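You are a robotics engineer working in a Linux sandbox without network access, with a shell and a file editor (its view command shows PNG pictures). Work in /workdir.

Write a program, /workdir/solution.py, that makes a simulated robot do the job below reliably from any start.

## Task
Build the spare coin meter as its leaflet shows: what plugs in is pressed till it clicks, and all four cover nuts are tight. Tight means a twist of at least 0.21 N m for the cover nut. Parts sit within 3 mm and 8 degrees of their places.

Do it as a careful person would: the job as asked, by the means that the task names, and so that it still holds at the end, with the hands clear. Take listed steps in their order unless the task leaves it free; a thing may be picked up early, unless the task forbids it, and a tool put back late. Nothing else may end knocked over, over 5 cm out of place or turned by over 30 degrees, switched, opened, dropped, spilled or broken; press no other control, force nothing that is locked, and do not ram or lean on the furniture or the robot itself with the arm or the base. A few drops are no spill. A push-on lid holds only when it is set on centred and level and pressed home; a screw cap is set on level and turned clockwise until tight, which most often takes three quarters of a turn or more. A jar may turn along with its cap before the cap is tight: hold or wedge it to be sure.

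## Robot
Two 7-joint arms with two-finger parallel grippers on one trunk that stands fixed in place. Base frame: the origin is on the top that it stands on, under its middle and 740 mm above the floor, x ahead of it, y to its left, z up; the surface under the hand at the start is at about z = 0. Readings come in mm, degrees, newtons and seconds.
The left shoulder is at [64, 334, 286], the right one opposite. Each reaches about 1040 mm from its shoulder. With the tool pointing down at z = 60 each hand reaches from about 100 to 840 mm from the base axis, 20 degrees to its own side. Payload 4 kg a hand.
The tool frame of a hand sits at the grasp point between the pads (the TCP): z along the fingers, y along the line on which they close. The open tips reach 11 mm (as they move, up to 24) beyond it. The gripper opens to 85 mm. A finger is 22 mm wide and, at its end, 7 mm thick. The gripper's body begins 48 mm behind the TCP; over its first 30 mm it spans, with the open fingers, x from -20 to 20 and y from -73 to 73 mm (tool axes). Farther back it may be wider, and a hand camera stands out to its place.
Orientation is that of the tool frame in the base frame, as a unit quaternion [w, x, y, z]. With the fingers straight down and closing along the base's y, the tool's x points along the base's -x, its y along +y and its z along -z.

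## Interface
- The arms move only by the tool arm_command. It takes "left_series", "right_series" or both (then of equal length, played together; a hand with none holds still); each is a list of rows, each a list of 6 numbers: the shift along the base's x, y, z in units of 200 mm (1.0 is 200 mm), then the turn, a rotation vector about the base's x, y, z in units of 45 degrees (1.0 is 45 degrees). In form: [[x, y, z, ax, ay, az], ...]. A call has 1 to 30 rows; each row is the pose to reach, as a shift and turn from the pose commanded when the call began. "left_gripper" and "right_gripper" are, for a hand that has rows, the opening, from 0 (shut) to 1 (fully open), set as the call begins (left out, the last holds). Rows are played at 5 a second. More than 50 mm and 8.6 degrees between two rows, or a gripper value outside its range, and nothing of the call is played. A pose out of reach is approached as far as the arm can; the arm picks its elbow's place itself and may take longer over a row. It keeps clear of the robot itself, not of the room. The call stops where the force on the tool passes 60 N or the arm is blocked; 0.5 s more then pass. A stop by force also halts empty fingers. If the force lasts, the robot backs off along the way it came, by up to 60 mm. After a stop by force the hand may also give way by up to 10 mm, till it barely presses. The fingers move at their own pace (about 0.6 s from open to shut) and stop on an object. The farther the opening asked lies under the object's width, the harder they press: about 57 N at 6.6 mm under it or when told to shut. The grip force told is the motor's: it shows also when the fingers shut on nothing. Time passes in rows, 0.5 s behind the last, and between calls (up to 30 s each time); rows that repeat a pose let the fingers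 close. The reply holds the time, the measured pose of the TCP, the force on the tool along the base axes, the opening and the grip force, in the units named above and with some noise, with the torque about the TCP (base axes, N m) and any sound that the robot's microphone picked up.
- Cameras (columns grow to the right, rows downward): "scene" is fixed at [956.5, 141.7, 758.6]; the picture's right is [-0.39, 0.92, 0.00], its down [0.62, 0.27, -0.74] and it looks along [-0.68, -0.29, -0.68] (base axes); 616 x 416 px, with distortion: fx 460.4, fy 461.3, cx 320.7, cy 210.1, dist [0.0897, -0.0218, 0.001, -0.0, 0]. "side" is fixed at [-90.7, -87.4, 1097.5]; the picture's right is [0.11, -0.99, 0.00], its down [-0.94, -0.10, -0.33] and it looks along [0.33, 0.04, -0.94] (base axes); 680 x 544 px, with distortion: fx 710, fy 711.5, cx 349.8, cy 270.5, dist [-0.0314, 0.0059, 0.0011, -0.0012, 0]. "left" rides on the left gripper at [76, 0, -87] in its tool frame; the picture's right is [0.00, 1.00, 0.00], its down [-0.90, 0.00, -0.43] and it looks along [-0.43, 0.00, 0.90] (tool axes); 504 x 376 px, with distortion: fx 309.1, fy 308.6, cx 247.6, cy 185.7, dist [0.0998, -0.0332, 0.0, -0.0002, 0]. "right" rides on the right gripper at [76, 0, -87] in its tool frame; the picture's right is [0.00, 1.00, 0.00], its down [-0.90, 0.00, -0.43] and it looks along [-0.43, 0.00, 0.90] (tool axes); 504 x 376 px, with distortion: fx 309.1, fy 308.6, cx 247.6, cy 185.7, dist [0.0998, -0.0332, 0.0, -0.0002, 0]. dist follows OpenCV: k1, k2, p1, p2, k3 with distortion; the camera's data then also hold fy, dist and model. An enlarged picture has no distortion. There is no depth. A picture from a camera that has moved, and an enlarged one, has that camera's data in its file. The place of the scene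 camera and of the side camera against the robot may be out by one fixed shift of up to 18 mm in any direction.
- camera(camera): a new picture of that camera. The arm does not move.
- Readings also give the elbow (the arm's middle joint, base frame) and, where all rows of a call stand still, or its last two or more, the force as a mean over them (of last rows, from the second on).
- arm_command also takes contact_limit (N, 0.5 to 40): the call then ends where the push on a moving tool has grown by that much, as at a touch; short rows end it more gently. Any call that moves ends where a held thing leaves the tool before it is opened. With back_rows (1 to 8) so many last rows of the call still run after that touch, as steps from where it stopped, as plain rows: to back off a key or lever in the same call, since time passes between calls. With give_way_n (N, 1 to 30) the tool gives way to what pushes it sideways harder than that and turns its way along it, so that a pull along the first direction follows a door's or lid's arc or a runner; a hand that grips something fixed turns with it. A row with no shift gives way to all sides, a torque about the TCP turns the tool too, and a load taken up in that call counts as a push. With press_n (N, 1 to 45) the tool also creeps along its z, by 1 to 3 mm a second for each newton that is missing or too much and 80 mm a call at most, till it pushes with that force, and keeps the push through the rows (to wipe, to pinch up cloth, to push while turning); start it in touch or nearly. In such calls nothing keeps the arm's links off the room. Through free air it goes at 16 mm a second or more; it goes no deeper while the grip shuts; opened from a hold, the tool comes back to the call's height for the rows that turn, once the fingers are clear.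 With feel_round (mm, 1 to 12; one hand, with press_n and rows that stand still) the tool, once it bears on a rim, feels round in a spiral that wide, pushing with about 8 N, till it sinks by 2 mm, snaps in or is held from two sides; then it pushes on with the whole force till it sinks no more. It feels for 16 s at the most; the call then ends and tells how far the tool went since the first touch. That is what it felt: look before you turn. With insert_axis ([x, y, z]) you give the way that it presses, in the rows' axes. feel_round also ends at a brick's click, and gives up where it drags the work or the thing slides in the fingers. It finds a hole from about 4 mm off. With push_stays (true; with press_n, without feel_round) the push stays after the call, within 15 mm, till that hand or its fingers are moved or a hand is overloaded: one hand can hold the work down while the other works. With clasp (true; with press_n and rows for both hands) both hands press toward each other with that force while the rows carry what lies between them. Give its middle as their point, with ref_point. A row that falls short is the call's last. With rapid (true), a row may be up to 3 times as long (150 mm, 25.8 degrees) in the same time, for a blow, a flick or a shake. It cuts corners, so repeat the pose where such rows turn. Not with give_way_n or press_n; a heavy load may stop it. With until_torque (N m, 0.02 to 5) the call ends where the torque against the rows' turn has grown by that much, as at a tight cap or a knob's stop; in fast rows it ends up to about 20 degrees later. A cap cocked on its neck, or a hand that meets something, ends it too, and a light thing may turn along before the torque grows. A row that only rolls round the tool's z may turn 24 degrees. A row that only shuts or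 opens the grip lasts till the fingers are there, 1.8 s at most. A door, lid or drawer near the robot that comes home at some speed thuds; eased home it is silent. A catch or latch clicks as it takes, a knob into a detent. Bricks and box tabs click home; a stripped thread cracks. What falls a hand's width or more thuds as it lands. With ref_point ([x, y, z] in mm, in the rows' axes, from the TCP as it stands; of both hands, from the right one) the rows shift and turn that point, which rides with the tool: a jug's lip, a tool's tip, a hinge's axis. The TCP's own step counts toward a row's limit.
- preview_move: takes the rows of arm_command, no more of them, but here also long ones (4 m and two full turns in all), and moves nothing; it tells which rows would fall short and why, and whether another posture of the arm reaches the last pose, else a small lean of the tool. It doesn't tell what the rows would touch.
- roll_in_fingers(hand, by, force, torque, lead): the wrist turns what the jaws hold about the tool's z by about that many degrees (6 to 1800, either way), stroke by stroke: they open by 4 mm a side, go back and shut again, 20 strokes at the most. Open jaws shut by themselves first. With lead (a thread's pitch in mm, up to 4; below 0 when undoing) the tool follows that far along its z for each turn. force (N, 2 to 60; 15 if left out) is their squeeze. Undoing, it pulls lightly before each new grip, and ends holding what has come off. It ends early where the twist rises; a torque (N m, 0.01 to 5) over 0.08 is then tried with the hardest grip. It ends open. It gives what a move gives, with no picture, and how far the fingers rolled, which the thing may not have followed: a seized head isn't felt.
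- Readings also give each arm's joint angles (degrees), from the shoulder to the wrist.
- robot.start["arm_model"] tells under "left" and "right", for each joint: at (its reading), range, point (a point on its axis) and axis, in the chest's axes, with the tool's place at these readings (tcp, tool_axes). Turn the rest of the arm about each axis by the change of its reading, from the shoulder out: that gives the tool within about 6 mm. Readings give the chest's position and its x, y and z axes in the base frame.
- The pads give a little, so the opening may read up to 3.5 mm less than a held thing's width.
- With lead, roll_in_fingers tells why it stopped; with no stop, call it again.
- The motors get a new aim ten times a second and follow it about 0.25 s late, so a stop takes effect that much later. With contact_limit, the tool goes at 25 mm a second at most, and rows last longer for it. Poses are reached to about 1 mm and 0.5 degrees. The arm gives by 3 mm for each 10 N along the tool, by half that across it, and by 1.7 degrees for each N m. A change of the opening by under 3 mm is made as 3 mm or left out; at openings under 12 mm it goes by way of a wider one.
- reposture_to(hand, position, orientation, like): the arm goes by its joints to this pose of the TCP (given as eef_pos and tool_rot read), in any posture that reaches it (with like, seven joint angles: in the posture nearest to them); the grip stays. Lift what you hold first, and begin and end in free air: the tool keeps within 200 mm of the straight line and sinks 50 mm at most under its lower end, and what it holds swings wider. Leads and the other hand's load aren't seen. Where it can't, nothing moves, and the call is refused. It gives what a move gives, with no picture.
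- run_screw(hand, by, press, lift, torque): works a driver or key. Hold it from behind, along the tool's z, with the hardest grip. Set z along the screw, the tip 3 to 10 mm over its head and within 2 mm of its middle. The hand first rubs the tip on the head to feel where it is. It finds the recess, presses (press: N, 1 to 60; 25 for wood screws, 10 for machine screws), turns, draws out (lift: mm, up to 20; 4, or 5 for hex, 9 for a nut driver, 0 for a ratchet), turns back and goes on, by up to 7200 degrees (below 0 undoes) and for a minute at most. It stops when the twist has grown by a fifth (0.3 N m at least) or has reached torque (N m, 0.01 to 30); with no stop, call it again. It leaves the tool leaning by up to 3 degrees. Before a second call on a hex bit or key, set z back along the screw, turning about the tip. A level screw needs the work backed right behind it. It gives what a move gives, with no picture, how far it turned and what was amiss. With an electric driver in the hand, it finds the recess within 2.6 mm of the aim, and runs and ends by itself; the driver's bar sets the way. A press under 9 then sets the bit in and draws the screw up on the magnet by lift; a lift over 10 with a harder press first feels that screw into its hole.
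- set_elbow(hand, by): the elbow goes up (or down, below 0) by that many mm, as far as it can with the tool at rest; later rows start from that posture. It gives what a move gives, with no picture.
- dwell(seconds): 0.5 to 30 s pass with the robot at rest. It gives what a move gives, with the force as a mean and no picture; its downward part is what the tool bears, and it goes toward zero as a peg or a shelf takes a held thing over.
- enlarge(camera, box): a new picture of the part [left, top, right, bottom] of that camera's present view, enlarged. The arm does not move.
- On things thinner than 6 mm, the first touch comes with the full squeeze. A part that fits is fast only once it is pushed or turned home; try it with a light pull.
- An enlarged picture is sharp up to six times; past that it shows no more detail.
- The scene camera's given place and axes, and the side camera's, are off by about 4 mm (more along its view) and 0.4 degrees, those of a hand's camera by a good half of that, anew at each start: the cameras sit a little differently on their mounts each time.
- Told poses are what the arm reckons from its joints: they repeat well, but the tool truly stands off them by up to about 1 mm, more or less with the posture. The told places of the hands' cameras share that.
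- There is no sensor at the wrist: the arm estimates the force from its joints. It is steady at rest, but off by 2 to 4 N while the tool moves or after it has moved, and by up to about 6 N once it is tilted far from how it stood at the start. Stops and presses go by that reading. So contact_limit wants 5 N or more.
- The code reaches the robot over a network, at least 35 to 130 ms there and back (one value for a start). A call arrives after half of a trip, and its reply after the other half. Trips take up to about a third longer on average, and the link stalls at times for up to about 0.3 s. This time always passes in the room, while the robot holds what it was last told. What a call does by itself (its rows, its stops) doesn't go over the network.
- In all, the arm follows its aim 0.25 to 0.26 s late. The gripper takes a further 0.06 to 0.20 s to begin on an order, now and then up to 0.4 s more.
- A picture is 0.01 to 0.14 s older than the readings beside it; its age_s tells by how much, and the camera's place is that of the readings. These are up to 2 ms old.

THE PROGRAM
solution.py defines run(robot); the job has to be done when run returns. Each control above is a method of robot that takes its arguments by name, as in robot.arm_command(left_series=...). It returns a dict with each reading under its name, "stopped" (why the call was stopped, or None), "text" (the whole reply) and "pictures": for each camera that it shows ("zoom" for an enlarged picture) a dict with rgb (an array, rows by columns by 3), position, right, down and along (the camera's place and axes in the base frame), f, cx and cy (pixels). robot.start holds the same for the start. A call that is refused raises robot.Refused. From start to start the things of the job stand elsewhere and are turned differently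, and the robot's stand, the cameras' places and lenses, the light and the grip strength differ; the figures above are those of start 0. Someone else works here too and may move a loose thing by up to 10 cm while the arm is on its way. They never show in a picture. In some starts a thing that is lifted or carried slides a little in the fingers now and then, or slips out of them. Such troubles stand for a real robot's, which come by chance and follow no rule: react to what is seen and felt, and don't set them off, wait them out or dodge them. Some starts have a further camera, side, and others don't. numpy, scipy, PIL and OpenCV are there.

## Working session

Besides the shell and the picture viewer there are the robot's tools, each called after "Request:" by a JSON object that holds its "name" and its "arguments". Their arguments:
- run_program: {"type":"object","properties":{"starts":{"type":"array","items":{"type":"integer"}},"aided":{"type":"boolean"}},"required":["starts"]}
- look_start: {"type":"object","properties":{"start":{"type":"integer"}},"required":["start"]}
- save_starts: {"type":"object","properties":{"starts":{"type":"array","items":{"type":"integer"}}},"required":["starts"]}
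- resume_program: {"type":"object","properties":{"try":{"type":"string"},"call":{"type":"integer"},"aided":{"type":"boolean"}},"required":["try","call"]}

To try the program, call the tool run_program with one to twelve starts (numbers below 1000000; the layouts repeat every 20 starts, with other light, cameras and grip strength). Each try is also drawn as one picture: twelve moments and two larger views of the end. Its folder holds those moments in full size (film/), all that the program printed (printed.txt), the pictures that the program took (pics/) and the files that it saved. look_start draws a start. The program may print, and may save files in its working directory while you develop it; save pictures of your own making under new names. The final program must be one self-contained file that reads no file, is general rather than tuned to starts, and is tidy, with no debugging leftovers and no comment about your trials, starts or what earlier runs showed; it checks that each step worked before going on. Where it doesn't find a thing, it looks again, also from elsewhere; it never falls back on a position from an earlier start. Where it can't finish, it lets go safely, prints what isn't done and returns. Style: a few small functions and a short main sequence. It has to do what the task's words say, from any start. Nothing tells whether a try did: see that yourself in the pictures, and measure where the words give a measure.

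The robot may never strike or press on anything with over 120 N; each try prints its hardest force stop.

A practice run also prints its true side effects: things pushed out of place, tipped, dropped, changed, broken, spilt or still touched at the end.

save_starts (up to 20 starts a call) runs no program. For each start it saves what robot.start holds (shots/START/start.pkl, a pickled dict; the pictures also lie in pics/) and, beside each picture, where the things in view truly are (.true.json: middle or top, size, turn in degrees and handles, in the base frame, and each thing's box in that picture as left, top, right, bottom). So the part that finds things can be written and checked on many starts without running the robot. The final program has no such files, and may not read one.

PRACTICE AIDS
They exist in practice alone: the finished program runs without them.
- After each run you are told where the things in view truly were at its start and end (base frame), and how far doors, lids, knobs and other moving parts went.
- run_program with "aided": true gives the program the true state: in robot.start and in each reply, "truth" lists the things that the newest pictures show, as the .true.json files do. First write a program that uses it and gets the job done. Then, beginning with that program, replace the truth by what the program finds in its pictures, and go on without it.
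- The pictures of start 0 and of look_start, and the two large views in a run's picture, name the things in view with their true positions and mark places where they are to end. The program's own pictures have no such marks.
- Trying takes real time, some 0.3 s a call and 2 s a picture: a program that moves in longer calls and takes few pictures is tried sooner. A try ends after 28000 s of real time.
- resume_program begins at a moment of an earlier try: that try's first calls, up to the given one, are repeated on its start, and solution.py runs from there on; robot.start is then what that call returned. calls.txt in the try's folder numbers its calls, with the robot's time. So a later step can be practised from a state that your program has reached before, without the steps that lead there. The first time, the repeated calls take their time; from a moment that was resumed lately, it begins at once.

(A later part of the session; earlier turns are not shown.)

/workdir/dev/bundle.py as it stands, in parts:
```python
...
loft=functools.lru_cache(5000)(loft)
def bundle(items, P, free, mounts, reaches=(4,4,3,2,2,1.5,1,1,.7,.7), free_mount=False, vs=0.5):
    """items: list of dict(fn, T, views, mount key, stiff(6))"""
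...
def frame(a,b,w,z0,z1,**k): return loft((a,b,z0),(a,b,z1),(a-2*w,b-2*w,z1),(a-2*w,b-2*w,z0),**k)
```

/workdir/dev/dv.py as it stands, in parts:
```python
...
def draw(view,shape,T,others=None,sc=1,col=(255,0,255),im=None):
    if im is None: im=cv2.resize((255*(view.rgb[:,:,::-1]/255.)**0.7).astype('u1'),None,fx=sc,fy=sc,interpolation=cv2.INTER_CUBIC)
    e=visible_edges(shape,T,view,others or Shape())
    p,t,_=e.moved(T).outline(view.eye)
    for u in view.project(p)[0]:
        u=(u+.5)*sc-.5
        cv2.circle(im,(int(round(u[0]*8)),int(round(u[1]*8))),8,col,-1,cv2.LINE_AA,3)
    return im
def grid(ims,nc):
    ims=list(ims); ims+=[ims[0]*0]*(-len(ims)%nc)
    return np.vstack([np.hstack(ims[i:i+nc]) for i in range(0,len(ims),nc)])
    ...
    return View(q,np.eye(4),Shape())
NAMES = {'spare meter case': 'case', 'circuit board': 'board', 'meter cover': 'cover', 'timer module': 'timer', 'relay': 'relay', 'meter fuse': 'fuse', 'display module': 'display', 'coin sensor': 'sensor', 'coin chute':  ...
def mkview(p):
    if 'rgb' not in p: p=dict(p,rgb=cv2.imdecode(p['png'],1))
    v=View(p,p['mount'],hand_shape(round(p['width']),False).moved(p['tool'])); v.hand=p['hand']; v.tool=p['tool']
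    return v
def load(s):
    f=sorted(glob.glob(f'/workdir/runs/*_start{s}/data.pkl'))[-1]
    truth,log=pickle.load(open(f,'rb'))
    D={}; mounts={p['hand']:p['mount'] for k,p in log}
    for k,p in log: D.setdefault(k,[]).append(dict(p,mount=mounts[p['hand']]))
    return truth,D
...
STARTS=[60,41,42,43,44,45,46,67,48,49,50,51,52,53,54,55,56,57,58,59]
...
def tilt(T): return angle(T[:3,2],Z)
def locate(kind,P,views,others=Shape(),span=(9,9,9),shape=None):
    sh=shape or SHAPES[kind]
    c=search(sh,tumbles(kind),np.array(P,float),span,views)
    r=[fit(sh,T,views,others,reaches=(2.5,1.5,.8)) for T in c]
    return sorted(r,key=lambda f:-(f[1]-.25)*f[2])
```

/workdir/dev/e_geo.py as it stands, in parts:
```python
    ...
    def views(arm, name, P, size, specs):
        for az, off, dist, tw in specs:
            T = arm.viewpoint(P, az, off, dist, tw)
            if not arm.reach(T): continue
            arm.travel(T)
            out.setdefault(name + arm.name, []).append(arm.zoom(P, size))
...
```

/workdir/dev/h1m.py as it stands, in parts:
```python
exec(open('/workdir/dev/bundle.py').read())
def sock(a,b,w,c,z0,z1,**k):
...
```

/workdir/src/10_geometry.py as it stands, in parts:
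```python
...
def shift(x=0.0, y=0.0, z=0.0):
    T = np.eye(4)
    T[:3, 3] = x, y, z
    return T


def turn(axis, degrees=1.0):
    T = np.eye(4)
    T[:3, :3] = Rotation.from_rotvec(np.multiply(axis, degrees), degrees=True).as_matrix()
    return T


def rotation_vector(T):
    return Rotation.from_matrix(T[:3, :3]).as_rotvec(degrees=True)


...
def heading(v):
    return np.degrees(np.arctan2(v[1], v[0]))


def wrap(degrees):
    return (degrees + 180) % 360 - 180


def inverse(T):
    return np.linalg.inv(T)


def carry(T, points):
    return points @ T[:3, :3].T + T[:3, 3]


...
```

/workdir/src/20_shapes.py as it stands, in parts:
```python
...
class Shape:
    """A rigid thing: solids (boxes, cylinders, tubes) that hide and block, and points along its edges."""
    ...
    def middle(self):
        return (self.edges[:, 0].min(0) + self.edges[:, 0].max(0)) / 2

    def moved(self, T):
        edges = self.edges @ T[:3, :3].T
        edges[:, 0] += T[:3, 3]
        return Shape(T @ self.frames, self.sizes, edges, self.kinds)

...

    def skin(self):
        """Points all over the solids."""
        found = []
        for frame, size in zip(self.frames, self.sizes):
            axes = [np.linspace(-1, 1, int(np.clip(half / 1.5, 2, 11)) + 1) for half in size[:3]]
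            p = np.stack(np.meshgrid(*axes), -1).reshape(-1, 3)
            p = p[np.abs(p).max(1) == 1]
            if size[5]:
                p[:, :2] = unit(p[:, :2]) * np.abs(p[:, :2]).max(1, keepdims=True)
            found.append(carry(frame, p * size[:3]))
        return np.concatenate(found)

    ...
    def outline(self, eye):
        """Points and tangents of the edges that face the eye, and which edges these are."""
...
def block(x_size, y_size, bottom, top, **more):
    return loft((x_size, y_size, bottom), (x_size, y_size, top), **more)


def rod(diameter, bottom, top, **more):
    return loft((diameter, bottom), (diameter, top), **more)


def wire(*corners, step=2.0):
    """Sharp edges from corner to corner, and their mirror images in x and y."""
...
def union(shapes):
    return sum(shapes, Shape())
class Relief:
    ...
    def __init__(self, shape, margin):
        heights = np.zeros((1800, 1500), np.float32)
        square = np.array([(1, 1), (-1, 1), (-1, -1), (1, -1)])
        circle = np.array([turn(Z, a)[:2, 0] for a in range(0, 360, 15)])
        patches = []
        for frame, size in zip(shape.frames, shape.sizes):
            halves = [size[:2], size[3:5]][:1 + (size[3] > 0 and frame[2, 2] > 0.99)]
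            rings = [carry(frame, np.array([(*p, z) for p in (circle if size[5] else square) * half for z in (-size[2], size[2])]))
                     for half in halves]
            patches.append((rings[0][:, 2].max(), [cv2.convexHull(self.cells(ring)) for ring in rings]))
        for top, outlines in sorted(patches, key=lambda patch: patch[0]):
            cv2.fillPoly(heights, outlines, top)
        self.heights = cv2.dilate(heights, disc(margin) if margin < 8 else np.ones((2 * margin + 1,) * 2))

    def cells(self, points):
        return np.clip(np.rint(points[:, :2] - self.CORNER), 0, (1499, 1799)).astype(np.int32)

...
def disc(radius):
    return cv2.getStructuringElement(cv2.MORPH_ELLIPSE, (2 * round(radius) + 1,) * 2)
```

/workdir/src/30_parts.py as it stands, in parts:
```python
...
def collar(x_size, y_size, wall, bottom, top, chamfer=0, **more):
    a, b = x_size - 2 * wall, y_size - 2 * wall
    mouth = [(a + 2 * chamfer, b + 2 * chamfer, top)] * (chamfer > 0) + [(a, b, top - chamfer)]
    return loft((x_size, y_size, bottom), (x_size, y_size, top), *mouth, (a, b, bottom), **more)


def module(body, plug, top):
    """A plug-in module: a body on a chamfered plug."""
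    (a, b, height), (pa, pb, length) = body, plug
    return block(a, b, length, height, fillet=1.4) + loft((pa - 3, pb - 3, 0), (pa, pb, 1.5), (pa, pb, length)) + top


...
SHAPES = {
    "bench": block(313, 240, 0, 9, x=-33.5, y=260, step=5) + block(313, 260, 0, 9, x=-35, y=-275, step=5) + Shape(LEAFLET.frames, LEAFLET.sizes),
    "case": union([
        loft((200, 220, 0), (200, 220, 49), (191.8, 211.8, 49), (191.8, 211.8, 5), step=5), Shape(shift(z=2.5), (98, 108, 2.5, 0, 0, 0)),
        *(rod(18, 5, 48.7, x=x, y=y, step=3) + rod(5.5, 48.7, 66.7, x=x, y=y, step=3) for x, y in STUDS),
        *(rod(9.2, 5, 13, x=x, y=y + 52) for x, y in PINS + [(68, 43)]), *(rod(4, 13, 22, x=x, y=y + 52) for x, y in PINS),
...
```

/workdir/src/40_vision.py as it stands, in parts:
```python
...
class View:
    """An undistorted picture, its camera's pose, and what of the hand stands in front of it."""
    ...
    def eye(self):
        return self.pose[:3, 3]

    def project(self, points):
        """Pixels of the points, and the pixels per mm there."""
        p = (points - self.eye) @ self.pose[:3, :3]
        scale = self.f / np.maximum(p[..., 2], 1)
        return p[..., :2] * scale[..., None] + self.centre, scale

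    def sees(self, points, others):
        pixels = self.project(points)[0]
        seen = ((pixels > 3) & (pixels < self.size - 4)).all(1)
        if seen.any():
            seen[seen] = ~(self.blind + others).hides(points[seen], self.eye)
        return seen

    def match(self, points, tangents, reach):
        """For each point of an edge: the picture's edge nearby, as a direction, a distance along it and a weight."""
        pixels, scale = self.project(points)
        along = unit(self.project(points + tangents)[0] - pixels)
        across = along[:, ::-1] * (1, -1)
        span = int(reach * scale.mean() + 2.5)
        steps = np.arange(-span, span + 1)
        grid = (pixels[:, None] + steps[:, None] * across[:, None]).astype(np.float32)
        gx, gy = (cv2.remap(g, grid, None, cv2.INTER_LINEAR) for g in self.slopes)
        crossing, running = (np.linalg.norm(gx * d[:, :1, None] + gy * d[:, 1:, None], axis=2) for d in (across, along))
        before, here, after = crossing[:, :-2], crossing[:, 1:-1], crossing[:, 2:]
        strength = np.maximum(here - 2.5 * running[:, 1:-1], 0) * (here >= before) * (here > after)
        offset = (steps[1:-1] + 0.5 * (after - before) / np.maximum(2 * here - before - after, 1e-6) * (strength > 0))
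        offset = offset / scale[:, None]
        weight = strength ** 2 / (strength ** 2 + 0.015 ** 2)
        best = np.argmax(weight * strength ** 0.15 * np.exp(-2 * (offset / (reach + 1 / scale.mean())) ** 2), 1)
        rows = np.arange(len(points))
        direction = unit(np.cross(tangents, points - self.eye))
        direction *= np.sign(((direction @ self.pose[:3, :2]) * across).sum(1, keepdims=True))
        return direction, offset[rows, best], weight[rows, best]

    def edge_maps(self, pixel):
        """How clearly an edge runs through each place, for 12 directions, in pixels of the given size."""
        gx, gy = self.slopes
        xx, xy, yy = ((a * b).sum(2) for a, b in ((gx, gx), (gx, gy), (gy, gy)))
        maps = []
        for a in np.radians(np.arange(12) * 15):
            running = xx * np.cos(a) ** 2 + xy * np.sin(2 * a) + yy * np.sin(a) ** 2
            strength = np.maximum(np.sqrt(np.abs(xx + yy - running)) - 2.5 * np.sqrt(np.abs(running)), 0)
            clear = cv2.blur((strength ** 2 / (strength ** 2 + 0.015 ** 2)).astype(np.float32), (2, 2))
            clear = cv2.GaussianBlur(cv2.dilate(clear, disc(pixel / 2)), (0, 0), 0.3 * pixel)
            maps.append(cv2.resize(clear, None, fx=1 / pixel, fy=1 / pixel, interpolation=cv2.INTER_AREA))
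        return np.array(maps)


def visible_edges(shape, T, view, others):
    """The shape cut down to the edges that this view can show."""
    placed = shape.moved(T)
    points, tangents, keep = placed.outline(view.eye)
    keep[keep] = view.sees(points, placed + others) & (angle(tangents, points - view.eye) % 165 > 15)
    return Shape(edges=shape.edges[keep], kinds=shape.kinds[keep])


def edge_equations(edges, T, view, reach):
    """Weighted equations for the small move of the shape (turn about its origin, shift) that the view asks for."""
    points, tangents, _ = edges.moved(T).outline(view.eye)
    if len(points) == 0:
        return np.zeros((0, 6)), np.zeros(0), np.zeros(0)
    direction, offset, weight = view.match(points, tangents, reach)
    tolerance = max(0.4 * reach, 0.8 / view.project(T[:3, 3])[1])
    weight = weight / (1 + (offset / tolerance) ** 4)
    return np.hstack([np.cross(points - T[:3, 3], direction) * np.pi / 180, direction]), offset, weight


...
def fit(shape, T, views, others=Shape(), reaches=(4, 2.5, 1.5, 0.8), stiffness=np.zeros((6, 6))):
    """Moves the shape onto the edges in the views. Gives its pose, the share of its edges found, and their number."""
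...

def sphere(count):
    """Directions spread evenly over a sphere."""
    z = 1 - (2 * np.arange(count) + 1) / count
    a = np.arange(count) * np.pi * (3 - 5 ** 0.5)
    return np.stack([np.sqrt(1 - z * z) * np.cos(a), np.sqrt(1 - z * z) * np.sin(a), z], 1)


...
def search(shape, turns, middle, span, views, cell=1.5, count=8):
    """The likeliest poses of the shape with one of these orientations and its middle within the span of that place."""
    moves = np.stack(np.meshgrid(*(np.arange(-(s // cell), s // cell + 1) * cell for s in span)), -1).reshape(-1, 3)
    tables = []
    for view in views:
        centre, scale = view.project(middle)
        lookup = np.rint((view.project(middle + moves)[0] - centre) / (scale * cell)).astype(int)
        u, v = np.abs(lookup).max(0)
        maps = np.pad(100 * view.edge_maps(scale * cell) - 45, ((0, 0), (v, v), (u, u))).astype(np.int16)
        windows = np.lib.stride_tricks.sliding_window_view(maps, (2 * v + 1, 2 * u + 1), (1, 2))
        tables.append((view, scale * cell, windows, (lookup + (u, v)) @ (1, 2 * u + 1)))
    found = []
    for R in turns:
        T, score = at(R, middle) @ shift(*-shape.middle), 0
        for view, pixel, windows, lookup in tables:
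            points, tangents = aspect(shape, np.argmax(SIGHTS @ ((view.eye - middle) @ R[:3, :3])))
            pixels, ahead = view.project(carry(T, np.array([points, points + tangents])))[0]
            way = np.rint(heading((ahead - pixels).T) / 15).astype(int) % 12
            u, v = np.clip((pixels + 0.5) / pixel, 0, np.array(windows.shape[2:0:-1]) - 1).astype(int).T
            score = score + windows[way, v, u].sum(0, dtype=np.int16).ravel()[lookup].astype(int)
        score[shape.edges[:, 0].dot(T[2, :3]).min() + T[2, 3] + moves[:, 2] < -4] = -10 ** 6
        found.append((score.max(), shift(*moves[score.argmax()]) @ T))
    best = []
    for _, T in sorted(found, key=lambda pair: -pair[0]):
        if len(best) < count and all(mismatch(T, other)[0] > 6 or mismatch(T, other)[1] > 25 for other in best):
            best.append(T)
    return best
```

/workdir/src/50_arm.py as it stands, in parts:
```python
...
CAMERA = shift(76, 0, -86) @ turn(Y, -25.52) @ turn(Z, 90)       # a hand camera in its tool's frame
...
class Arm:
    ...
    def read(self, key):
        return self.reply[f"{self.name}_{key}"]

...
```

View /workdir/dev/m2.png

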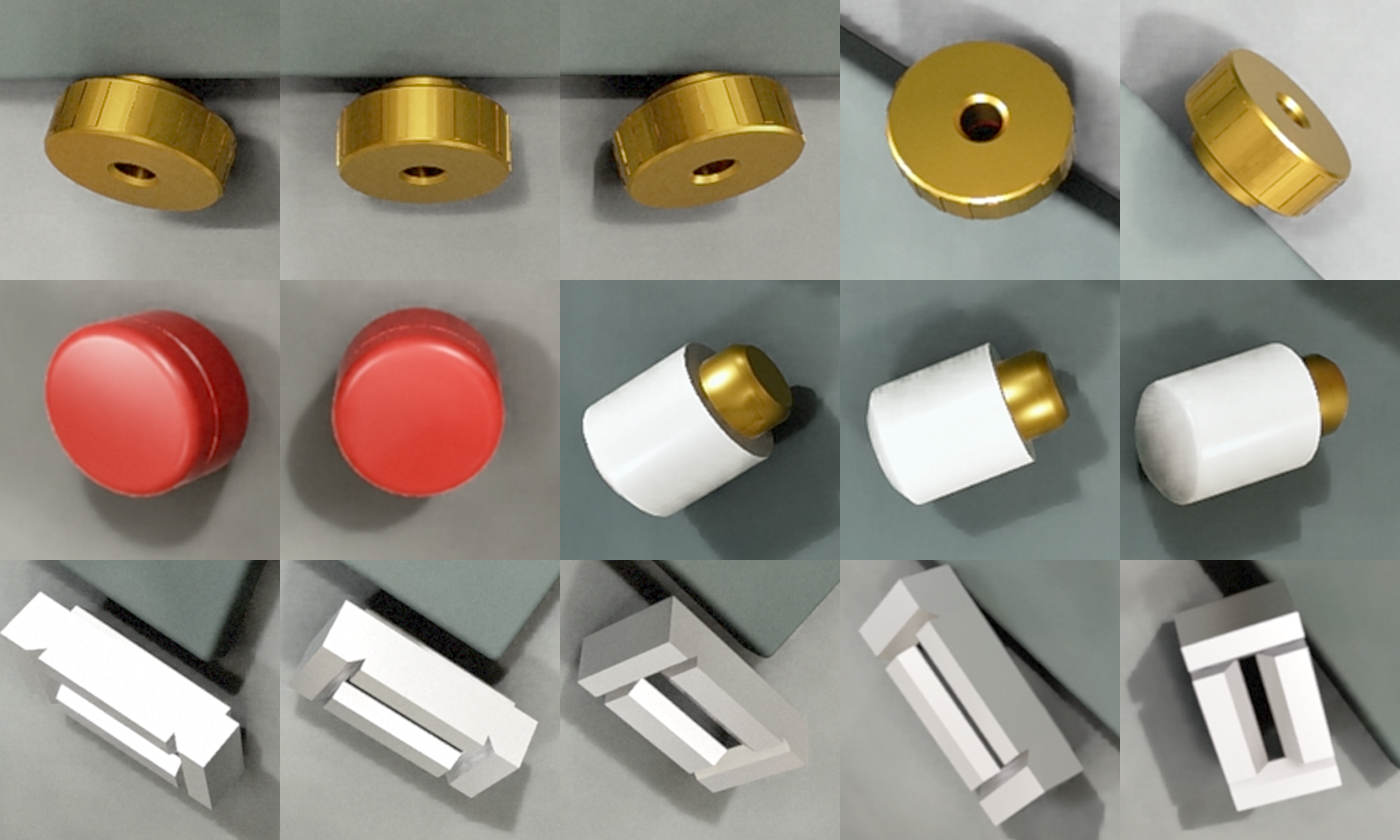

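```bash
cd /workdir && cat > dev/k7.py <<'E'
src=open('/workdir/dev/bundle.py').read().split("O={s:")[0]
exec(src)
def chute(p): return loft((p.a-3,p.b-3,0),(p.a,p.b,1.5),(p.a,p.b,p.h1))+loft((p.a,p.b2,p.h1),(p.a,p.b2,38),(p.fa,p.fb,38),(p.sa,p.sb,p.sz))
def mouthpiece(p): return loft((p.pa,p.pb,0),(p.pa,p.pb,p.p))+loft((p.a,p.b,p.p),(p.a,p.b,17),(p.fa,p.fb,17),(p.sa,p.sb,p.sz))+wire((p.fa/2,p.fb/2,17),(p.fa/2,p.b/2,17),(p.sa/2,p.b/2,p.sz),(p.sa/2,p.b/2,17),(p.sa/2,p.fb/2,17))
def nut(p): return rod(p.bd,0,p.bh)+loft((p.d,p.bh),(p.d,p.z1),(p.d2,14),(p.hd,14),(p.hd2,p.hz))
def cap(p): return rod(p.d,0,p.h,fillet=p.f)
def fuse(p): return loft((p.d,p.p),(p.d,p.h),(p.d2,27))+loft((p.p0,0),(p.pd,p.pc),(p.pd,p.p))
def token(p): return loft((p.a,p.b,0),(p.a,p.b,40),(p.ia,p.ib,40),(p.ia,p.ib,p.fl))+block(p.dw,p.ib,p.fl,p.dh)+Shape(shift(z=1.5),(52,17,1.5,0,0,0))
M={'chute':(chute,dict(a=40,b=24,h1=35,b2=16,fa=36,fb=12,sa=32,sb=8,sz=35)),
'mouthpiece':(mouthpiece,dict(pa=37,pb=13.3,p=4,a=48,b=22,fa=36,fb=10,sa=30,sb=4,sz=13)),
'nut':(nut,dict(bd=16,bh=4,d=27,z1=13.4,d2=25.8,hd=8,hd2=6.5,hz=13.2)),
'cap':(cap,dict(d=24,h=15,f=1.8)),
'fuse':(fuse,dict(d=18,p=7,h=25.5,d2=10,p0=9,pd=12,pc=1.5)),
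'token box':(token,dict(a=110,b=40,ia=104,ib=34,fl=3,dw=6,dh=40))}
for name in sys.argv[1:]:
    name=name.replace('_',' ')
    fn,P=M[name]; sh=fn(NS(**P)); items=[]; mounts={}
    for s in STARTS:
        t,D=load(s)
        for x in t:
            k=(NAMES[x['name']],*x['centre'])
            if k[0]!=name or len(D.get(k,[]))<3 or (name=='nut' and not x['tilt']): continue
            V=[mkview(p) for p in D[k]]
            T,share,n=locate(name,k[1:],V,shape=sh)[0]
            e=carry(T,sh.middle)-k[1:]
            ok=abs(tilt(T)-x['tilt'])<6 and np.linalg.norm(e)<5
            if not ok: print('BAD',s,k,e,round(tilt(T)),x['tilt'],round(share,2))
            elif len(items)<14: mounts[s]=D[k][0]['mount']; items.append(dict(fn=fn,T=T,views=V,m=s))
    import io,contextlib
    o=io.StringIO()
    with contextlib.redirect_stdout(o): bundle(items,P,P,mounts,reaches=(1.5,1,1,.7,.7,.5,.5,.5))
    print(name,o.getvalue().split('\n')[0],o.getvalue().split('\n')[-2],np.array([it['score'] for it in items]))
E
(python3 dev/k7.py chute cap fuse > /tmp/a.txt 2>&1 & python3 dev/k7.py mouthpiece nut token_box > /tmp/b.txt 2>&1; wait); cat /tmp/a.txt /tmp/b.txt
```

```text
chute a=40.00, b=23.86, h1=35.52, b2=16.14, fa=35.83, fb=11.85, sa=31.74, sb=7.80, sz=35.86 view shifts rms [0.07 0.07 0.03] [0.59 0.63 0.65 0.57 0.69 0.69 0.64 0.59 0.65 0.72 0.65 0.71 0.69 0.72]
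BAD 42 ('cap', 153.0, -138.0, 8.0) [-1.36  0.43 -2.22] 179 0 0.66
BAD 46 ('cap', 163.0, -108.0, 8.0) [ 1.01  0.97 -2.5 ] 180 0 0.75
BAD 48 ('cap', 171.0, -131.0, 8.0) [-0.39  1.05 -1.71] 178 0 0.59
BAD 49 ('cap', 168.0, -291.0, 8.0) [-0.04 -0.06 -1.81] 179 0 0.73
BAD 50 ('cap', 211.0, -35.0, 17.0) [ 0.36  1.19 -2.07] 179 0 0.76
BAD 51 ('cap', 196.0, -216.0, 8.0) [ 1.75  0.37 -2.27] 179 0 0.69
BAD 52 ('cap', 190.0, -210.0, 17.0) [ 0.83 -0.59 -2.36] 180 0 0.68
BAD 55 ('cap', 151.0, -232.0, 8.0) [ 0.59  0.44 -1.77] 179 0 0.63
BAD 56 ('cap', 166.0, -264.0, 8.0) [ 0.03  0.03 -0.73] 179 0 0.67
BAD 57 ('cap', 170.0, -272.0, 8.0) [-0.15 -0.66 -1.83] 180 0 0.71
cap d=23.79, h=15.62, f=1.80? view shifts rms [0.02 0.02 0.01] [0.66 0.73 0.69 0.49 0.61 0.59 0.69 0.59]
fuse d=18.01, p=6.88, h=25.25, d2=12.11, p0=9.27, pd=11.82, pc=1.31 view shifts rms [0.03 0.03 0.01] [0.46 0.63 0.52 0.58 0.55 0.6  0.51 0.64 0.51 0.58 0.63 0.69 0.37 0.64]
BAD 45 ('mouthpiece', 196.0, -296.0, 10.0) [-3.72  2.54  1.03] 135 42 0.34
mouthpiece pa=37.36?, pb=9.85?, p=4.99, a=48.20, b=22.24, fa=35.82, fb=9.84, sa=30.11, sb=3.63, sz=13.85 view shifts rms [0.1  0.06 0.04] [0.63 0.74 0.78 0.78 0.78 0.75 0.69 0.46 0.68 0.79 0.85 0.77 0.73 0.83]
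BAD 49 ('nut', 204.0, 315.0, 12.0) [-3.24  0.44  2.1 ] 129 52 0.42
nut bd=15.65?, bh=4.35, d=27.94, z1=13.21, d2=27.16, hd=8.19, hd2=6.65, hz=13.01 view shifts rms [0.07 0.05 0.03] [0.6  0.63 0.53 0.52 0.45 0.58 0.46 0.63 0.59 0.64 0.56]
BAD 60 ('token box', 312.0, -208.0, 29.0) [ 0.34  0.6  -1.75] 180 0 0.52
BAD 41 ('token box', 300.0, -106.0, 29.0) [ 1.98  1.63 -1.16] 180 0 0.68
BAD 42 ('token box', 362.0, -158.0, 29.0) [-1.17  0.74 -0.87] 180 0 0.68
BAD 43 ('token box', 362.0, -58.0, 29.0) [ 0.32  0.65 -0.46] 180 0 0.57
BAD 44 ('token box', 362.0, -258.0, 29.0) [ 1.28  0.36 -2.05] 180 0 0.79
BAD 45 ('token box', 362.0, -158.0, 29.0) [-0.94  1.86 -0.72] 179 0 0.77
BAD 46 ('token box', 362.0, -58.0, 29.0) [ 1.63  0.62 -0.66] 180 0 0.76
BAD 67 ('token box', 362.0, -258.0, 29.0) [ 0.88  1.6  -0.82] 180 0 0.73
BAD 48 ('token box', 362.0, -58.0, 29.0) [-0.36  1.14 -1.16] 180 0 0.73
BAD 49 ('token box', 362.0, -258.0, 29.0) [ 0.15 -0.21 -0.77] 180 0 0.83
BAD 50 ('token box', 362.0, -58.0, 29.0) [ 0.25  0.96 -0.8 ] 180 0 0.82
BAD 52 ('token box', 312.0, -208.0, 29.0) [ 0.88 -0.4  -0.63] 180 0 0.8
BAD 53 ('token box', 312.0, -208.0, 29.0) [ 0.63  1.17 -1.03] 180 0 0.74
BAD 54 ('token box', 362.0, -158.0, 29.0) [-0.13  1.18 -1.83] 180 0 0.69
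BAD 55 ('token box', 320.0, -301.0, 29.0) [ 0.37  1.11 -0.82] 180 0 0.68
BAD 56 ('token box', 362.0, -258.0, 29.0) [-0.28 -0.12 -0.92] 180 0 0.69
BAD 57 ('token box', 362.0, -258.0, 29.0) [-0.09 -0.94 -0.33] 179 0 0.74
BAD 58 ('token box', 299.0, -180.0, 29.0) [ 0.42 -0.33 -0.84] 180 0 0.62
BAD 59 ('token box', 362.0, -58.0, 29.0) [-0.26  0.75 -0.04] 180 0 0.75
token box a=110.05, b=40.10, ia=104.30, ib=33.95, fl=4.30, dw=6.03, dh=39.68 view shifts rms [0.1  0.07 0.04] [0.79]
```

```bash
cd /workdir && python3 - <<'E'
s=open('src/30_parts.py').read()
a=s.index('    "fuse":'); 
s=s[:a]+'''    "fuse": loft((18, 7), (18, 25.3), (12, 27)) + loft((9.3, 0), (11.9, 1.3), (11.9, 7)),
    "display": module((52, 22, 30), (42, 14, 7), loft((46, 16, 30))),
    "sensor": module((28, 16, 27), (20, 10, 9), block(24, 3.5, 27, 28.4)),
    "chute": loft((37, 21, 0), (40, 24, 1.5), (40, 24, 35.5)) + loft((40, 16, 35.5), (40, 16, 38), (36, 12, 38), (32, 8, 35.8)),
    "token box": collar(110, 40, 3, 4.3, 40) + block(6, 34, 4.3, 40) + block(110, 40, 0, 4.3),
    "nut": rod(15.7, 0, 4.3) + loft((27.7, 4.3), (27.7, 13.2), (27, 14), (8.2, 14), (6.6, 13)) + loft((7, 0)).moved(turn(X, 180)),
    "mouthpiece": (block(37, 11, 0, 4.8) + loft((48, 22, 4.8), (48, 22, 17), (36, 10, 17), (30, 3.7, 13.8))
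                   + wire((18, 5, 17), (18, 11, 17), (15, 11, 13.8), (15, 11, 17), (15, 5, 17))),
    "cap": rod(23.8, 0, 15.4, fillet=1.8) + loft((7, 0)).moved(turn(X, 180)),
}
'''
open('src/30_parts.py','w').write(s)
s=open('src/20_shapes.py').read()
s=s.replace('''    def skin(self):''','''    def corners(self, bore=False):
        """For each solid, the corners of it or of its bore."""
        ring = np.array([turn(Z, a)[:2, 0] for a in range(5, 360, 20)])
        p = np.where(self.sizes[:, None, 5:] > 0, ring, np.sign(ring)) * self.sizes[:, None, 3 * bore:3 * bore + 2]
        p = np.hstack([np.dstack([p, 0 * p[..., 0] + end * self.sizes[:, 2:3]]) for end in (-1, 1)])
        return p @ self.frames[:, :3, :3].transpose(0, 2, 1) + self.frames[:, None, :3, 3]

    def skin(self):''')
a=s.index("        square = np.array"); b=s.index("        self.heights =")
s=s[:a]+'''        for frame, outer, bore in sorted(zip(shape.frames, shape.corners(), shape.corners(True)), key=lambda solid: solid[1][:, 2].max()):
            rings = (outer, bore) if frame[2, 2] > 0.99 and np.ptp(bore[:, 0]) > 10 else (outer,)
            cv2.fillPoly(heights, [cv2.convexHull(self.cells(ring)) for ring in rings], outer[:, 2].max())
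'''+s[b:]
open('src/20_shapes.py','w').write(s)
s=open('src/40_vision.py').read()
s=s.replace('''    def match(self''','''    def uncovered(self, shape):
        """The mask of the pixels that neither the hand nor this shape takes up."""
        mask = np.ones(self.size[::-1], np.uint8)
        for corners in self.project((self.blind + shape).corners())[0]:
            cv2.fillConvexPoly(mask, cv2.convexHull(np.rint(corners).astype(np.int32)), 0)
        return cv2.erode(mask, disc(3))

    def match(self''')
s=s.replace('''def visible_edges(''','''PLAN = np.stack(np.meshgrid(np.arange(-90, 690, 1.5), np.arange(690, -600, -1.5), [0]), -1)[:, :, 0]


def from_above(views, z, covering=Shape()):
    """One view from straight above, put together as if everything lay at the height z, and where it shows anything."""
    layers = []
    for view in views:
        pixels = view.project(PLAN + z * Z)[0].astype(np.float32)
        layers.append(cv2.remap(view.rgb, pixels, None, cv2.INTER_LINEAR).astype(np.int16))
        layers[-1][cv2.remap(view.uncovered(covering), pixels, None, cv2.INTER_NEAREST) == 0] = 999
    layers = np.sort(layers, 0)
    count = (layers[..., :1] < 999).sum(0, keepdims=True)
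    median = sum(np.take_along_axis(layers, k, 0)[0] for k in (np.maximum(count - 1, 0) // 2, count // 2)) / 2
    picture = dict(rgb=np.minimum(median, 255).astype(np.uint8), right=X, down=-Y, along=-Z, position=PLAN[0, 0] + 1e7 * Z, f=1e7 / 1.5, cx=0, cy=0)
    return View(picture, np.eye(4), Shape()), count[0, ..., 0]


def visible_edges(''')
open('src/40_vision.py','w').write(s)
E
cat > dev/k8.py <<'E'
exec(open('/workdir/dev/dv.py').read())
BIG={'bench':(0,9,range(-12,13,2)),'case':(0,49,range(0,360,3)),'cover':(21,24,range(0,360,3)),'board':(17,22,range(0,360,4)),'token box':(9,49,range(0,180,5))}
def find_big(V,kind,plans,others):
    z0,level,yaws=BIG[kind]; sh=SHAPES[kind]
    if level not in plans: plans[level]=from_above(V,level)[0]
    c=search(sh,[turn(Z,a) for a in yaws],np.array([330,40,z0+sh.middle[2]]),(240,500,0),[plans[level]],cell=3,count=4)
    out=[]
    for T in c:
        P=carry(T,sh.middle)
        W=sorted(V,key=lambda v:-v.sees(carry(T,sh.edges[::20,0]),Shape()).sum())[:8 if kind=='bench' else 4]
        out.append(fit(sh,T,W,others,reaches=(5,3,2,1.2)))
    return sorted(out,key=lambda f:-f[1])
if __name__=='__main__':
  res={}
  for s in STARTS[int(sys.argv[1])::2]:
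    t,D=load(s); V=[mkview(p) for p in D['survey']]; plans={}; others=Shape(); t0=time.time(); line=f'{s}'
    tr={NAMES[x['name']]:x for x in t}; res[s]={}
    for kind in ('case','cover','board','token box','bench'):
        r=find_big(V,kind,plans,others); T,share,n=r[0]; others=others+SHAPES[kind].moved(T); res[s][kind]=T
        if kind=='bench': line+=f' | bench {T[:3,3].round(1)} {rotation_vector(T).round(1)} {share:.2f}/{r[-1][1]:.2f}'
        else:
            e=np.linalg.norm(carry(T,SHAPES[kind].middle)-tr[kind]['centre']); dy=wrap(heading(T[:3,0])-tr[kind]['yaw'])
            if kind=='token box': dy=wrap(2*dy)/2
            line+=f' | {e:.1f} {dy:.0f} {tilt(T):.0f} {share:.2f}/{r[1][1]:.2f}'
    print(line,round(time.time()-t0),flush=True)
  pickle.dump(res,open(f'/workdir/dev/big{sys.argv[1]}.pkl','wb'))
E
cat > dev/par.sh <<'E'
#!/bin/bash
export OMP_NUM_THREADS=1 OPENBLAS_NUM_THREADS=1
f=$1; shift
python3 $f 0 "$@" > /tmp/a.txt 2>&1 & python3 $f 1 "$@" > /tmp/b.txt 2>&1; wait; cat /tmp/a.txt /tmp/b.txt
E
chmod +x dev/par.sh; dev/par.sh dev/k8.py
```

```text
60 | 1.1 0 0 0.63/0.22 | 1.2 -0 0 0.77/0.47 | 0.8 -0 0 0.57/0.19 | 1.4 -0 0 0.58/0.26 | bench [348.    1.6  -2.6] [-0.   1.1  0. ] 0.43/0.19 10
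42 | 4.3 -0 1 0.34/0.30 | 1.7 -0 0 0.77/0.43 | 2.6 -0 1 0.47/0.21 | 2.5 0 1 0.55/0.23 | bench [397.   52.6  -2. ] [ 0.8  0.  -0.1] 0.49/0.17 9
44 | 1.5 0 1 0.44/0.29 | 1.0 -0 0 0.73/0.41 | 5.0 0 1 0.54/0.24 | 8.3 0 2 0.58/0.24 | bench [396.7 -47.2  -0.7] [ 1.3 -0.3 -0.1] 0.40/0.20 9
46 | 4.0 -0 0 0.61/0.28 | 3.2 0 1 0.67/0.37 | 2.5 0 3 0.47/0.20 | 3.0 0 1 0.62/0.18 | bench [398.5 154.5   0.3] [-0.2 -0.9  0.1] 0.43/0.18 9
48 | 2.7 2 1 0.30/0.27 | 7.5 -0 0 0.67/0.33 | 3.0 1 2 0.48/0.21 | 2.4 0 2 0.56/0.20 | bench [397.1 155.7  -0.7] [-0.6 -0.  -0.2] 0.43/0.13 9
50 | 2.0 -0 0 0.55/0.22 | 2.8 0 1 0.67/0.38 | 1.3 -0 1 0.51/0.20 | 1.9 -0 1 0.64/0.19 | bench [398.5 151.   -2.1] [-0.2  0.  -0.1] 0.41/0.19 8
52 | 1.6 -1 0 0.64/0.34 | 1.2 -0 0 0.70/0.37 | 1.7 -0 0 0.54/0.22 | 2.3 -0 1 0.61/0.31 | bench [348.9  -2.   -0.9] [-0.4  1.2  0. ] 0.38/0.18 9
54 | 1.4 0 0 0.53/0.25 | 1.3 0 0 0.77/0.44 | 1.8 0 3 0.42/0.18 | 7.1 0 1 0.56/0.20 | bench [394.   49.6  -3.7] [ 0.5 -1.9  0.2] 0.36/0.15 8
56 | 2.1 1 1 0.32/0.26 | 1.9 -0 0 0.72/0.44 | 1.4 0 1 0.52/0.23 | 0.8 0 1 0.52/0.41 | bench [394.7 -47.3  -1.2] [ 0.5 -1.9  0.3] 0.33/0.19 8
58 | 0.6 -1 0 0.58/0.24 | 0.3 -0 0 0.82/0.47 | 1.5 -0 1 0.49/0.20 | 5.1 -1 1 0.56/0.32 | bench [397.6  50.8  -0.1] [-0.5  0.1  0. ] 0.43/0.16 8
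41 | 6.7 2 1 0.27/0.22 | 2.1 -0 0 0.66/0.34 | 2.5 -0 1 0.51/0.19 | 5.4 -0 1 0.52/0.22 | bench [340.6 101.1  -1.6] [ 0.  -0.1 -0.1] 0.39/0.18 9
43 | 2.6 0 0 0.52/0.29 | 1.9 0 1 0.75/0.42 | 3.1 0 1 0.46/0.23 | 2.0 0 2 0.65/0.25 | bench [398.2 148.6  -0.7] [0.1 0.1 0.1] 0.39/0.17 9
45 | 2.2 -0 1 0.48/0.23 | 2.8 -0 1 0.67/0.37 | 3.0 0 0 0.54/0.22 | 2.5 0 1 0.57/0.17 | bench [397.6  49.5  -4.3] [-0.4  1.7  0. ] 0.41/0.21 9
67 | 2.1 1 0 0.59/0.34 | 1.4 0 0 0.67/0.44 | 3.0 0 9 0.49/0.21 | 5.0 -0 2 0.52/0.19 | bench [398.3 -43.7  -0.3] [ 0.4 -0.8  0.4] 0.38/0.18 10
49 | 1.8 0 0 0.59/0.24 | 1.5 0 1 0.65/0.43 | 1.3 0 0 0.58/0.24 | 2.2 -0 0 0.61/0.22 | bench [396.5 -47.2   1.6] [ 0.3 -0.7 -0.1] 0.38/0.23 10
51 | 2.4 0 0 0.53/0.22 | 2.7 -0 0 0.63/0.36 | 3.8 0 1 0.52/0.22 | 5.7 -0 2 0.48/0.45 | bench [393.2   8.1  -1.6] [ 0.2 -0.9  2.1] 0.34/0.19 9
53 | 2.1 -0 1 0.42/0.31 | 3.0 0 0 0.56/0.32 | 3.2 0 1 0.56/0.19 | 3.3 0 1 0.58/0.22 | bench [348.1   3.    0.1] [-0.7 -0.4 -0.2] 0.38/0.17 9
55 | 1.8 1 0 0.37/0.22 | 2.9 -0 1 0.69/0.40 | 2.0 0 0 0.63/0.22 | 2.0 0 0 0.63/0.54 | bench [397.2 -47.6  -2.1] [-0.5  0.2  0.1] 0.46/0.26 8
57 | 4.7 -0 0 0.37/0.32 | 1.2 -0 0 0.77/0.47 | 0.7 -0 0 0.58/0.28 | 1.3 -0 0 0.63/0.22 | bench [395.8 -47.7   0.5] [ 0.7  0.1 -0.2] 0.39/0.18 9
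59 | 1.5 0 0 0.60/0.28 | 0.8 -0 0 0.65/0.40 | 0.9 0 1 0.48/0.22 | 1.5 0 1 0.56/0.25 | bench [386.7 149.7  -4.5] [ 0.5 -0.4  2.2] 0.29/0.19 8
```

```bash
cd /workdir
cat > dev/k9.py <<'E'
exec(open('/workdir/dev/dv.py').read())
FLAT = np.array([[0, 0, 1, 11], [1, 0, 0, 0], [0, 1, 0, 0], [0, 0, 0, 1.]])
STRIPS = union(loft((5.15, 34.1, 0), x=s * 46.92, y=-7.85, step=1) for s in (-1, 1)).moved(FLAT)
ims=[]
for s,h in ((41,'left'),(45,'left'),(67,'right'),(44,'right'),(48,'left'),(50,'left')):
    t,D=load(s)
    for p in D['finger']:
        if p['hand']==h:
            v=mkview(p); v.pose=CAMERA@p['mount']; v.blind=Shape()
            ims.append(cv2.resize(draw(v,STRIPS,np.eye(4)),None,fx=.75,fy=.75,interpolation=cv2.INTER_AREA))
cv2.imwrite('/workdir/dev/m.png',grid(ims,4))
E
python3 dev/k9.py; cat dev/c1.py
```

```text
exec(open('/workdir/dev/dv.py').read())
FLAT = np.array([[0, 0, 1, 11], [1, 0, 0, 0], [0, 1, 0, 0], [0, 0, 0, 1.]])
STRIPS = union(loft((5.15, 34.1, 0), x=s * 46.92, y=-7.85, step=1) for s in (-1, 1)).moved(FLAT)
def LV(p):
    v=View(p,p['mount'],Shape()); v.blind=hand_shape(round(p['width']),False).moved(p['tool']); return v
def joint(items,fviews,mount,fs=1):
    n=6+6*len(items); moved=np.zeros(n)
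    stiff=np.diag([10.]*3+[0]*3+[0]*(n-6))
    for reach in (2,2,1.5,1.5,1,1,1,.7,.7):
        H=stiff+.2*np.eye(n); g=-stiff@moved; sh=[]
        for i,(shape,T,views,others) in enumerate(items+[(STRIPS,np.eye(4),fviews,Shape())]):
            ws=[]
            for v in views:
                v.pose=v.told@mount
                J,o,w=edge_equations(visible_edges(shape,T,v,others),T,v,reach if i<len(items) else .4); ws.append(w)
                ae=J[:,:3]+np.cross(T[:3,3]-v.eye,J[:,3:])*np.pi/180
                A=np.zeros((len(w),n)); A[:,:6]=np.hstack([-ae@v.pose[:3,:3],-J[:,3:]@v.pose[:3,:3]])
                if i<len(items): A[:,6+6*i:12+6*i]=J
                else: w=w*50
                H+=(A.T*w)@A; g+=A.T@(w*o)
            sh.append(np.concatenate(ws).mean())
        d=np.linalg.solve(H,g); moved+=d
        mount=mount@nudge(np.eye(4),d[:6])
        items=[(s,nudge(T,d[6+6*i:12+6*i]),vs,o) for i,(s,T,vs,o) in enumerate(items)]
    print('mount',mount[:3,3],rotation_vector(mount),np.array(sh))
    for s,T,vs,o in items:
        print('   ',T[:3,3],rotation_vector(T))
        for v in vs:
            G,s2,_=fit(s,T,[v],o,reaches=(1,.7)); print('         single',(G-T)[:3,3],rotation_vector(G@inverse(T)),round(s2,2))
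TR={1:dict(case=(315,107,0,-91.5),board=(399,-126,17.4,-90),cover=(353,360,21,-90)),23:dict(case=(383,145,0,-92.8),board=(461,-78,17.4,-90),cover=(403,410,21,-90))}
for s in (1,23):
    LG=pickle.load(open(f'runs/013_start{s}/log.pkl','rb'))
    for hand in ('right','left'):
        get=lambda k:[LV(p) for kk,p in LG if kk==k and p['hand']==hand]
        fv=get('finger')
        for v in fv: v.told=CAMERA.copy(); v.blind=Shape()
        m=[p['mount'] for k,p in LG if k=='case' and p['hand']==hand][0]
        P=lambda k:shift(*TR[s][k][:3])@turn(Z,TR[s][k][3])
        its=[(SHAPES['case'],P('case'),get('case'),Shape() if hand=='right' else SHAPES['board'].moved(P('case')@shift(0,52,14.5)))]
        its+=[(SHAPES['board'],P('board'),get('board')[:2],Shape())] if hand=='right' else [(SHAPES['cover'],P('cover'),get('cover')[:3],Shape())]
        print(s,hand)
        for it in its: joint([it],fv,m)
```

View /workdir/dev/m.png

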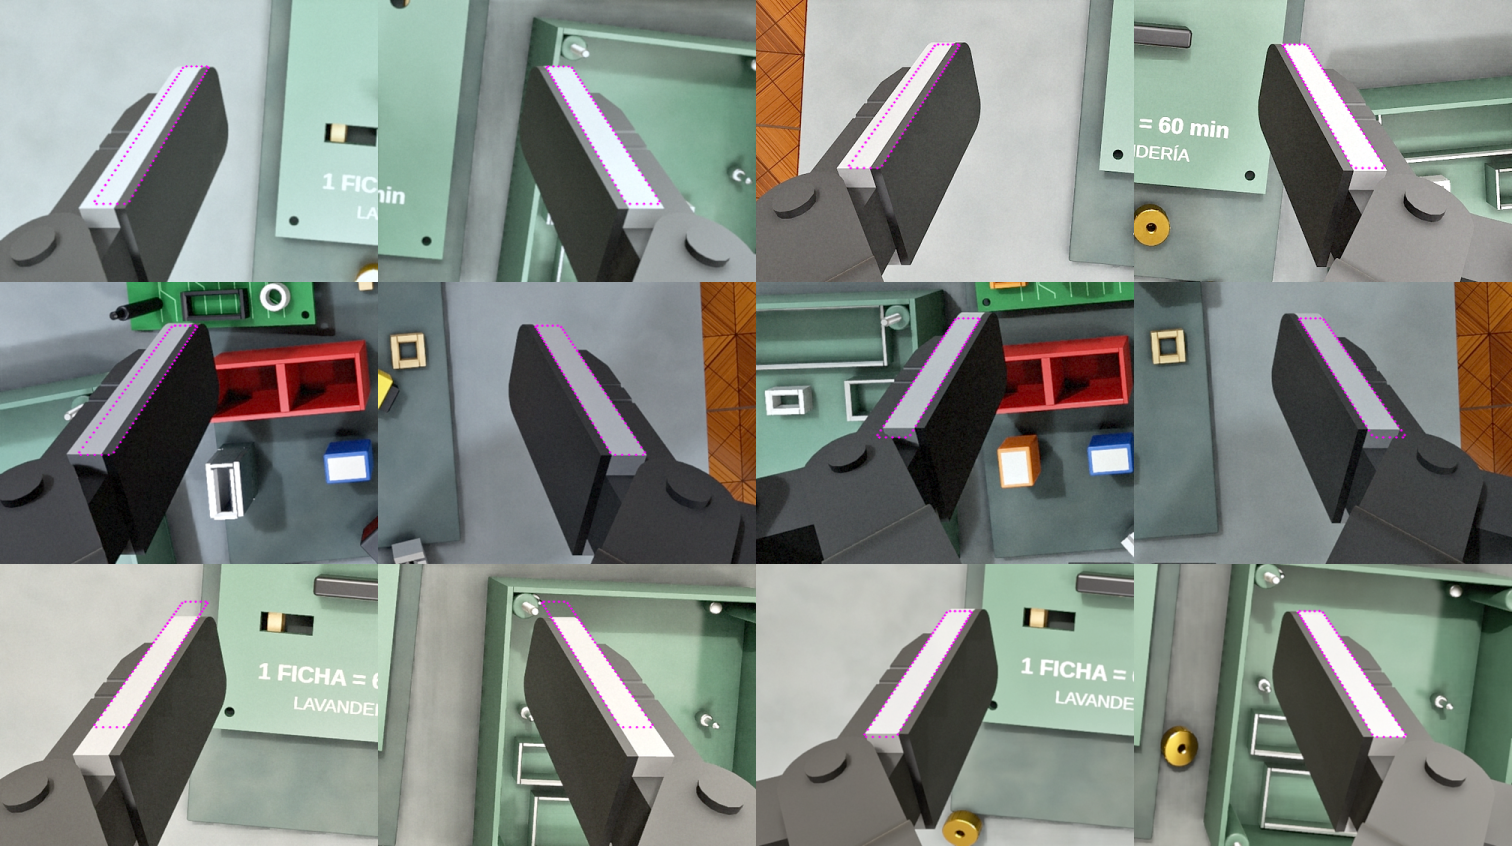

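```bash
cd /workdir && python3 - <<'E'
s=open('src/40_vision.py').read()
s=s.replace('''def sphere(count):''','''def lattice(span, cell):
    return np.stack(np.meshgrid(*(np.arange(-(s // cell), s // cell + 1) * cell for s in span)), -1).reshape(-1, 3)


def capture(shape, T, views, others=Shape(), span=(6, 6, 6), cell=1.2):
    """Shifts the shape, within the span, to where most of its edges lie on edges of the views."""
    moves, score = lattice(span, cell), 0
    for view in views:
        points, tangents, _ = visible_edges(shape, T, view, others).moved(T).outline(view.eye)
        if len(points):
            every, pixel = 1 + len(points) // 300, cell * view.project(points)[1].mean()
            maps = view.edge_maps(pixel)
            u, v = np.clip((view.project(points[::every] + moves[:, None])[0] + 0.5) / pixel, 0, np.array(maps.shape[:0:-1]) - 1).astype(int).T
            score = score + every * maps[view.ways(points, tangents)[::every, None], v, u].sum(0)
    return shift(*moves[np.argmax(score - 1e-3 * np.linalg.norm(moves, axis=1))]) @ T


def sphere(count):''')
s=s.replace('''    moves = np.stack(np.meshgrid(*(np.arange(-(s // cell), s // cell + 1) * cell for s in span)), -1).reshape(-1, 3)
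    tables = []''','''    moves, tables = lattice(span, cell), []''')
s=s.replace('''            pixels, ahead = view.project(carry(T, np.array([points, points + tangents])))[0]
            way = np.rint(heading((ahead - pixels).T) / 15).astype(int) % 12
            u, v = np.clip((pixels + 0.5) / pixel, 0, np.array(windows.shape[2:0:-1]) - 1).astype(int).T
            score = score + windows[way, v, u].sum(0, dtype=np.int16).ravel()[lookup].astype(int)''','''            points, tangents = carry(T, points), carry(R, tangents)
            u, v = np.clip((view.project(points)[0] + 0.5) / pixel, 0, np.array(windows.shape[2:0:-1]) - 1).astype(int).T
            score = score + windows[view.ways(points, tangents), v, u].sum(0, dtype=np.int16).ravel()[lookup].astype(int)''')
s=s.replace('''    def edge_maps(self''','''    def ways(self, points, tangents):
        """Which of 12 directions the edges take in the picture."""
        return np.rint(heading((self.project(points + tangents)[0] - self.project(points)[0]).T) / 15).astype(int) % 12

    def edge_maps(self''')
s=s.replace("direction, offset, weight = view.match","direction, offset, weight = view.match")
open('src/40_vision.py','w').write(s)
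E
cat > dev/k10.py <<'E'
exec(open('/workdir/dev/dv.py').read())
STRIPS = wire((11,44.35,-24.9),(11,44.35,9.2),(11,49.5,9.2),(11,49.5,-24.9),(11,44.35,-24.9),step=.7)
STRIPS = Shape(edges=STRIPS.edges[:len(STRIPS.edges)//2],kinds=STRIPS.kinds[:len(STRIPS.edges)//2])
M={}
for s in STARTS[int(sys.argv[1])::2]:
    t,D=load(s); line=str(s)
    for h in ('left','right'):
        V=[mkview(p) for p in D['finger'] if p['hand']==h]; old=[p['mount'] for p in D['finger'] if p['hand']==h][0]
        for v in V: v.pose=CAMERA.copy(); v.blind=Shape()
        t0=time.time()
        T=capture(STRIPS,np.eye(4),V,span=(9,7,11),cell=.6)
        T,share,n=fit(STRIPS,T,V,reaches=(.8,.5,.3),stiffness=np.diag([1e6]*3+[0]*3))
        m=inverse(CAMERA)@inverse(T)@CAMERA; M[s,h]=m
        line+=f' | {m[:3,3]} {share:.2f} d={np.linalg.norm((m-old)[:3,3]):.1f} {time.time()-t0:.1f}s'
    print(line)
pickle.dump(M,open(f'/workdir/dev/mounts{sys.argv[1]}.pkl','wb'))
E
dev/par.sh dev/k10.py
```

```text
60 | [-1.27 -3.24 -0.44] 0.89 d=0.0 0.8s | [-2.55 -0.8   5.44] 0.90 d=0.0 0.5s
42 | [-0.22  0.16  1.97] 0.91 d=0.0 0.5s | [0.72 0.31 5.47] 0.88 d=0.0 0.6s
44 | [ 0.33  1.58 -0.76] 0.92 d=0.0 0.5s | [-1.06  3.03 -6.52] 0.88 d=2.0 0.5s
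46 | [ 0.25 -0.4  -1.42] 0.90 d=0.0 0.5s | [-1.19  1.54 -1.72] 0.85 d=0.0 0.6s
48 | [0.74 0.13 4.25] 0.88 d=5.3 0.5s | [-0.81  1.3  -1.87] 0.85 d=0.8 0.5s
50 | [-0.1   0.15 -2.77] 0.88 d=0.0 0.5s | [ 0.35  1.8  -1.05] 0.90 d=0.0 0.7s
52 | [ 2.71  0.86 -0.14] 0.86 d=0.0 0.5s | [-0.53  0.8   0.8 ] 0.85 d=0.0 0.5s
54 | [-2.23 -2.3  -0.48] 0.88 d=0.0 0.5s | [ 1.22  0.93 -1.82] 0.88 d=2.4 0.6s
56 | [ 1.58 -0.15 -0.3 ] 0.90 d=0.0 0.5s | [ 1.65 -0.79 -2.29] 0.89 d=0.0 0.5s
58 | [-0.31  0.23 -3.82] 0.92 d=0.0 0.5s | [-1.23 -0.43  0.93] 0.85 d=0.0 0.5s
41 | [ 0.98 -3.01  2.42] 0.89 d=2.3 0.8s | [-0.85 -2.53  3.61] 0.90 d=0.0 0.5s
43 | [ 0.43 -0.42 -4.26] 0.91 d=0.0 0.5s | [1.05 1.08 2.72] 0.88 d=0.3 0.6s
45 | [ 3.51  1.08 -1.95] 0.83 d=1.9 0.5s | [1.87 0.01 4.56] 0.80 d=0.8 0.5s
67 | [-1.27 -2.64  4.18] 0.89 d=0.0 0.5s | [3.21 1.91 1.8 ] 0.88 d=1.7 0.7s
49 | [-0.5   1.04  0.32] 0.84 d=0.0 0.6s | [-0.39 -1.91 -0.8 ] 0.90 d=0.0 0.5s
51 | [0.27 0.74 3.21] 0.89 d=0.0 0.7s | [-0.68  0.    5.39] 0.87 d=0.0 0.5s
53 | [ 0.86 -0.13 -0.8 ] 0.91 d=0.0 0.5s | [ 0.86  0.55 -1.35] 0.89 d=0.0 0.5s
55 | [ 1.14  0.99 -2.94] 0.92 d=0.0 0.7s | [-1.77  0.72  3.32] 0.84 d=0.0 0.5s
57 | [ 0.75 -0.06  0.46] 0.91 d=0.0 0.5s | [ 2.57 -2.24 -1.43] 0.89 d=0.0 0.5s
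59 | [-0.1   0.53  0.77] 0.88 d=0.0 0.5s | [-1.49  2.59 -0.98] 0.88 d=0.0 0.5s
```

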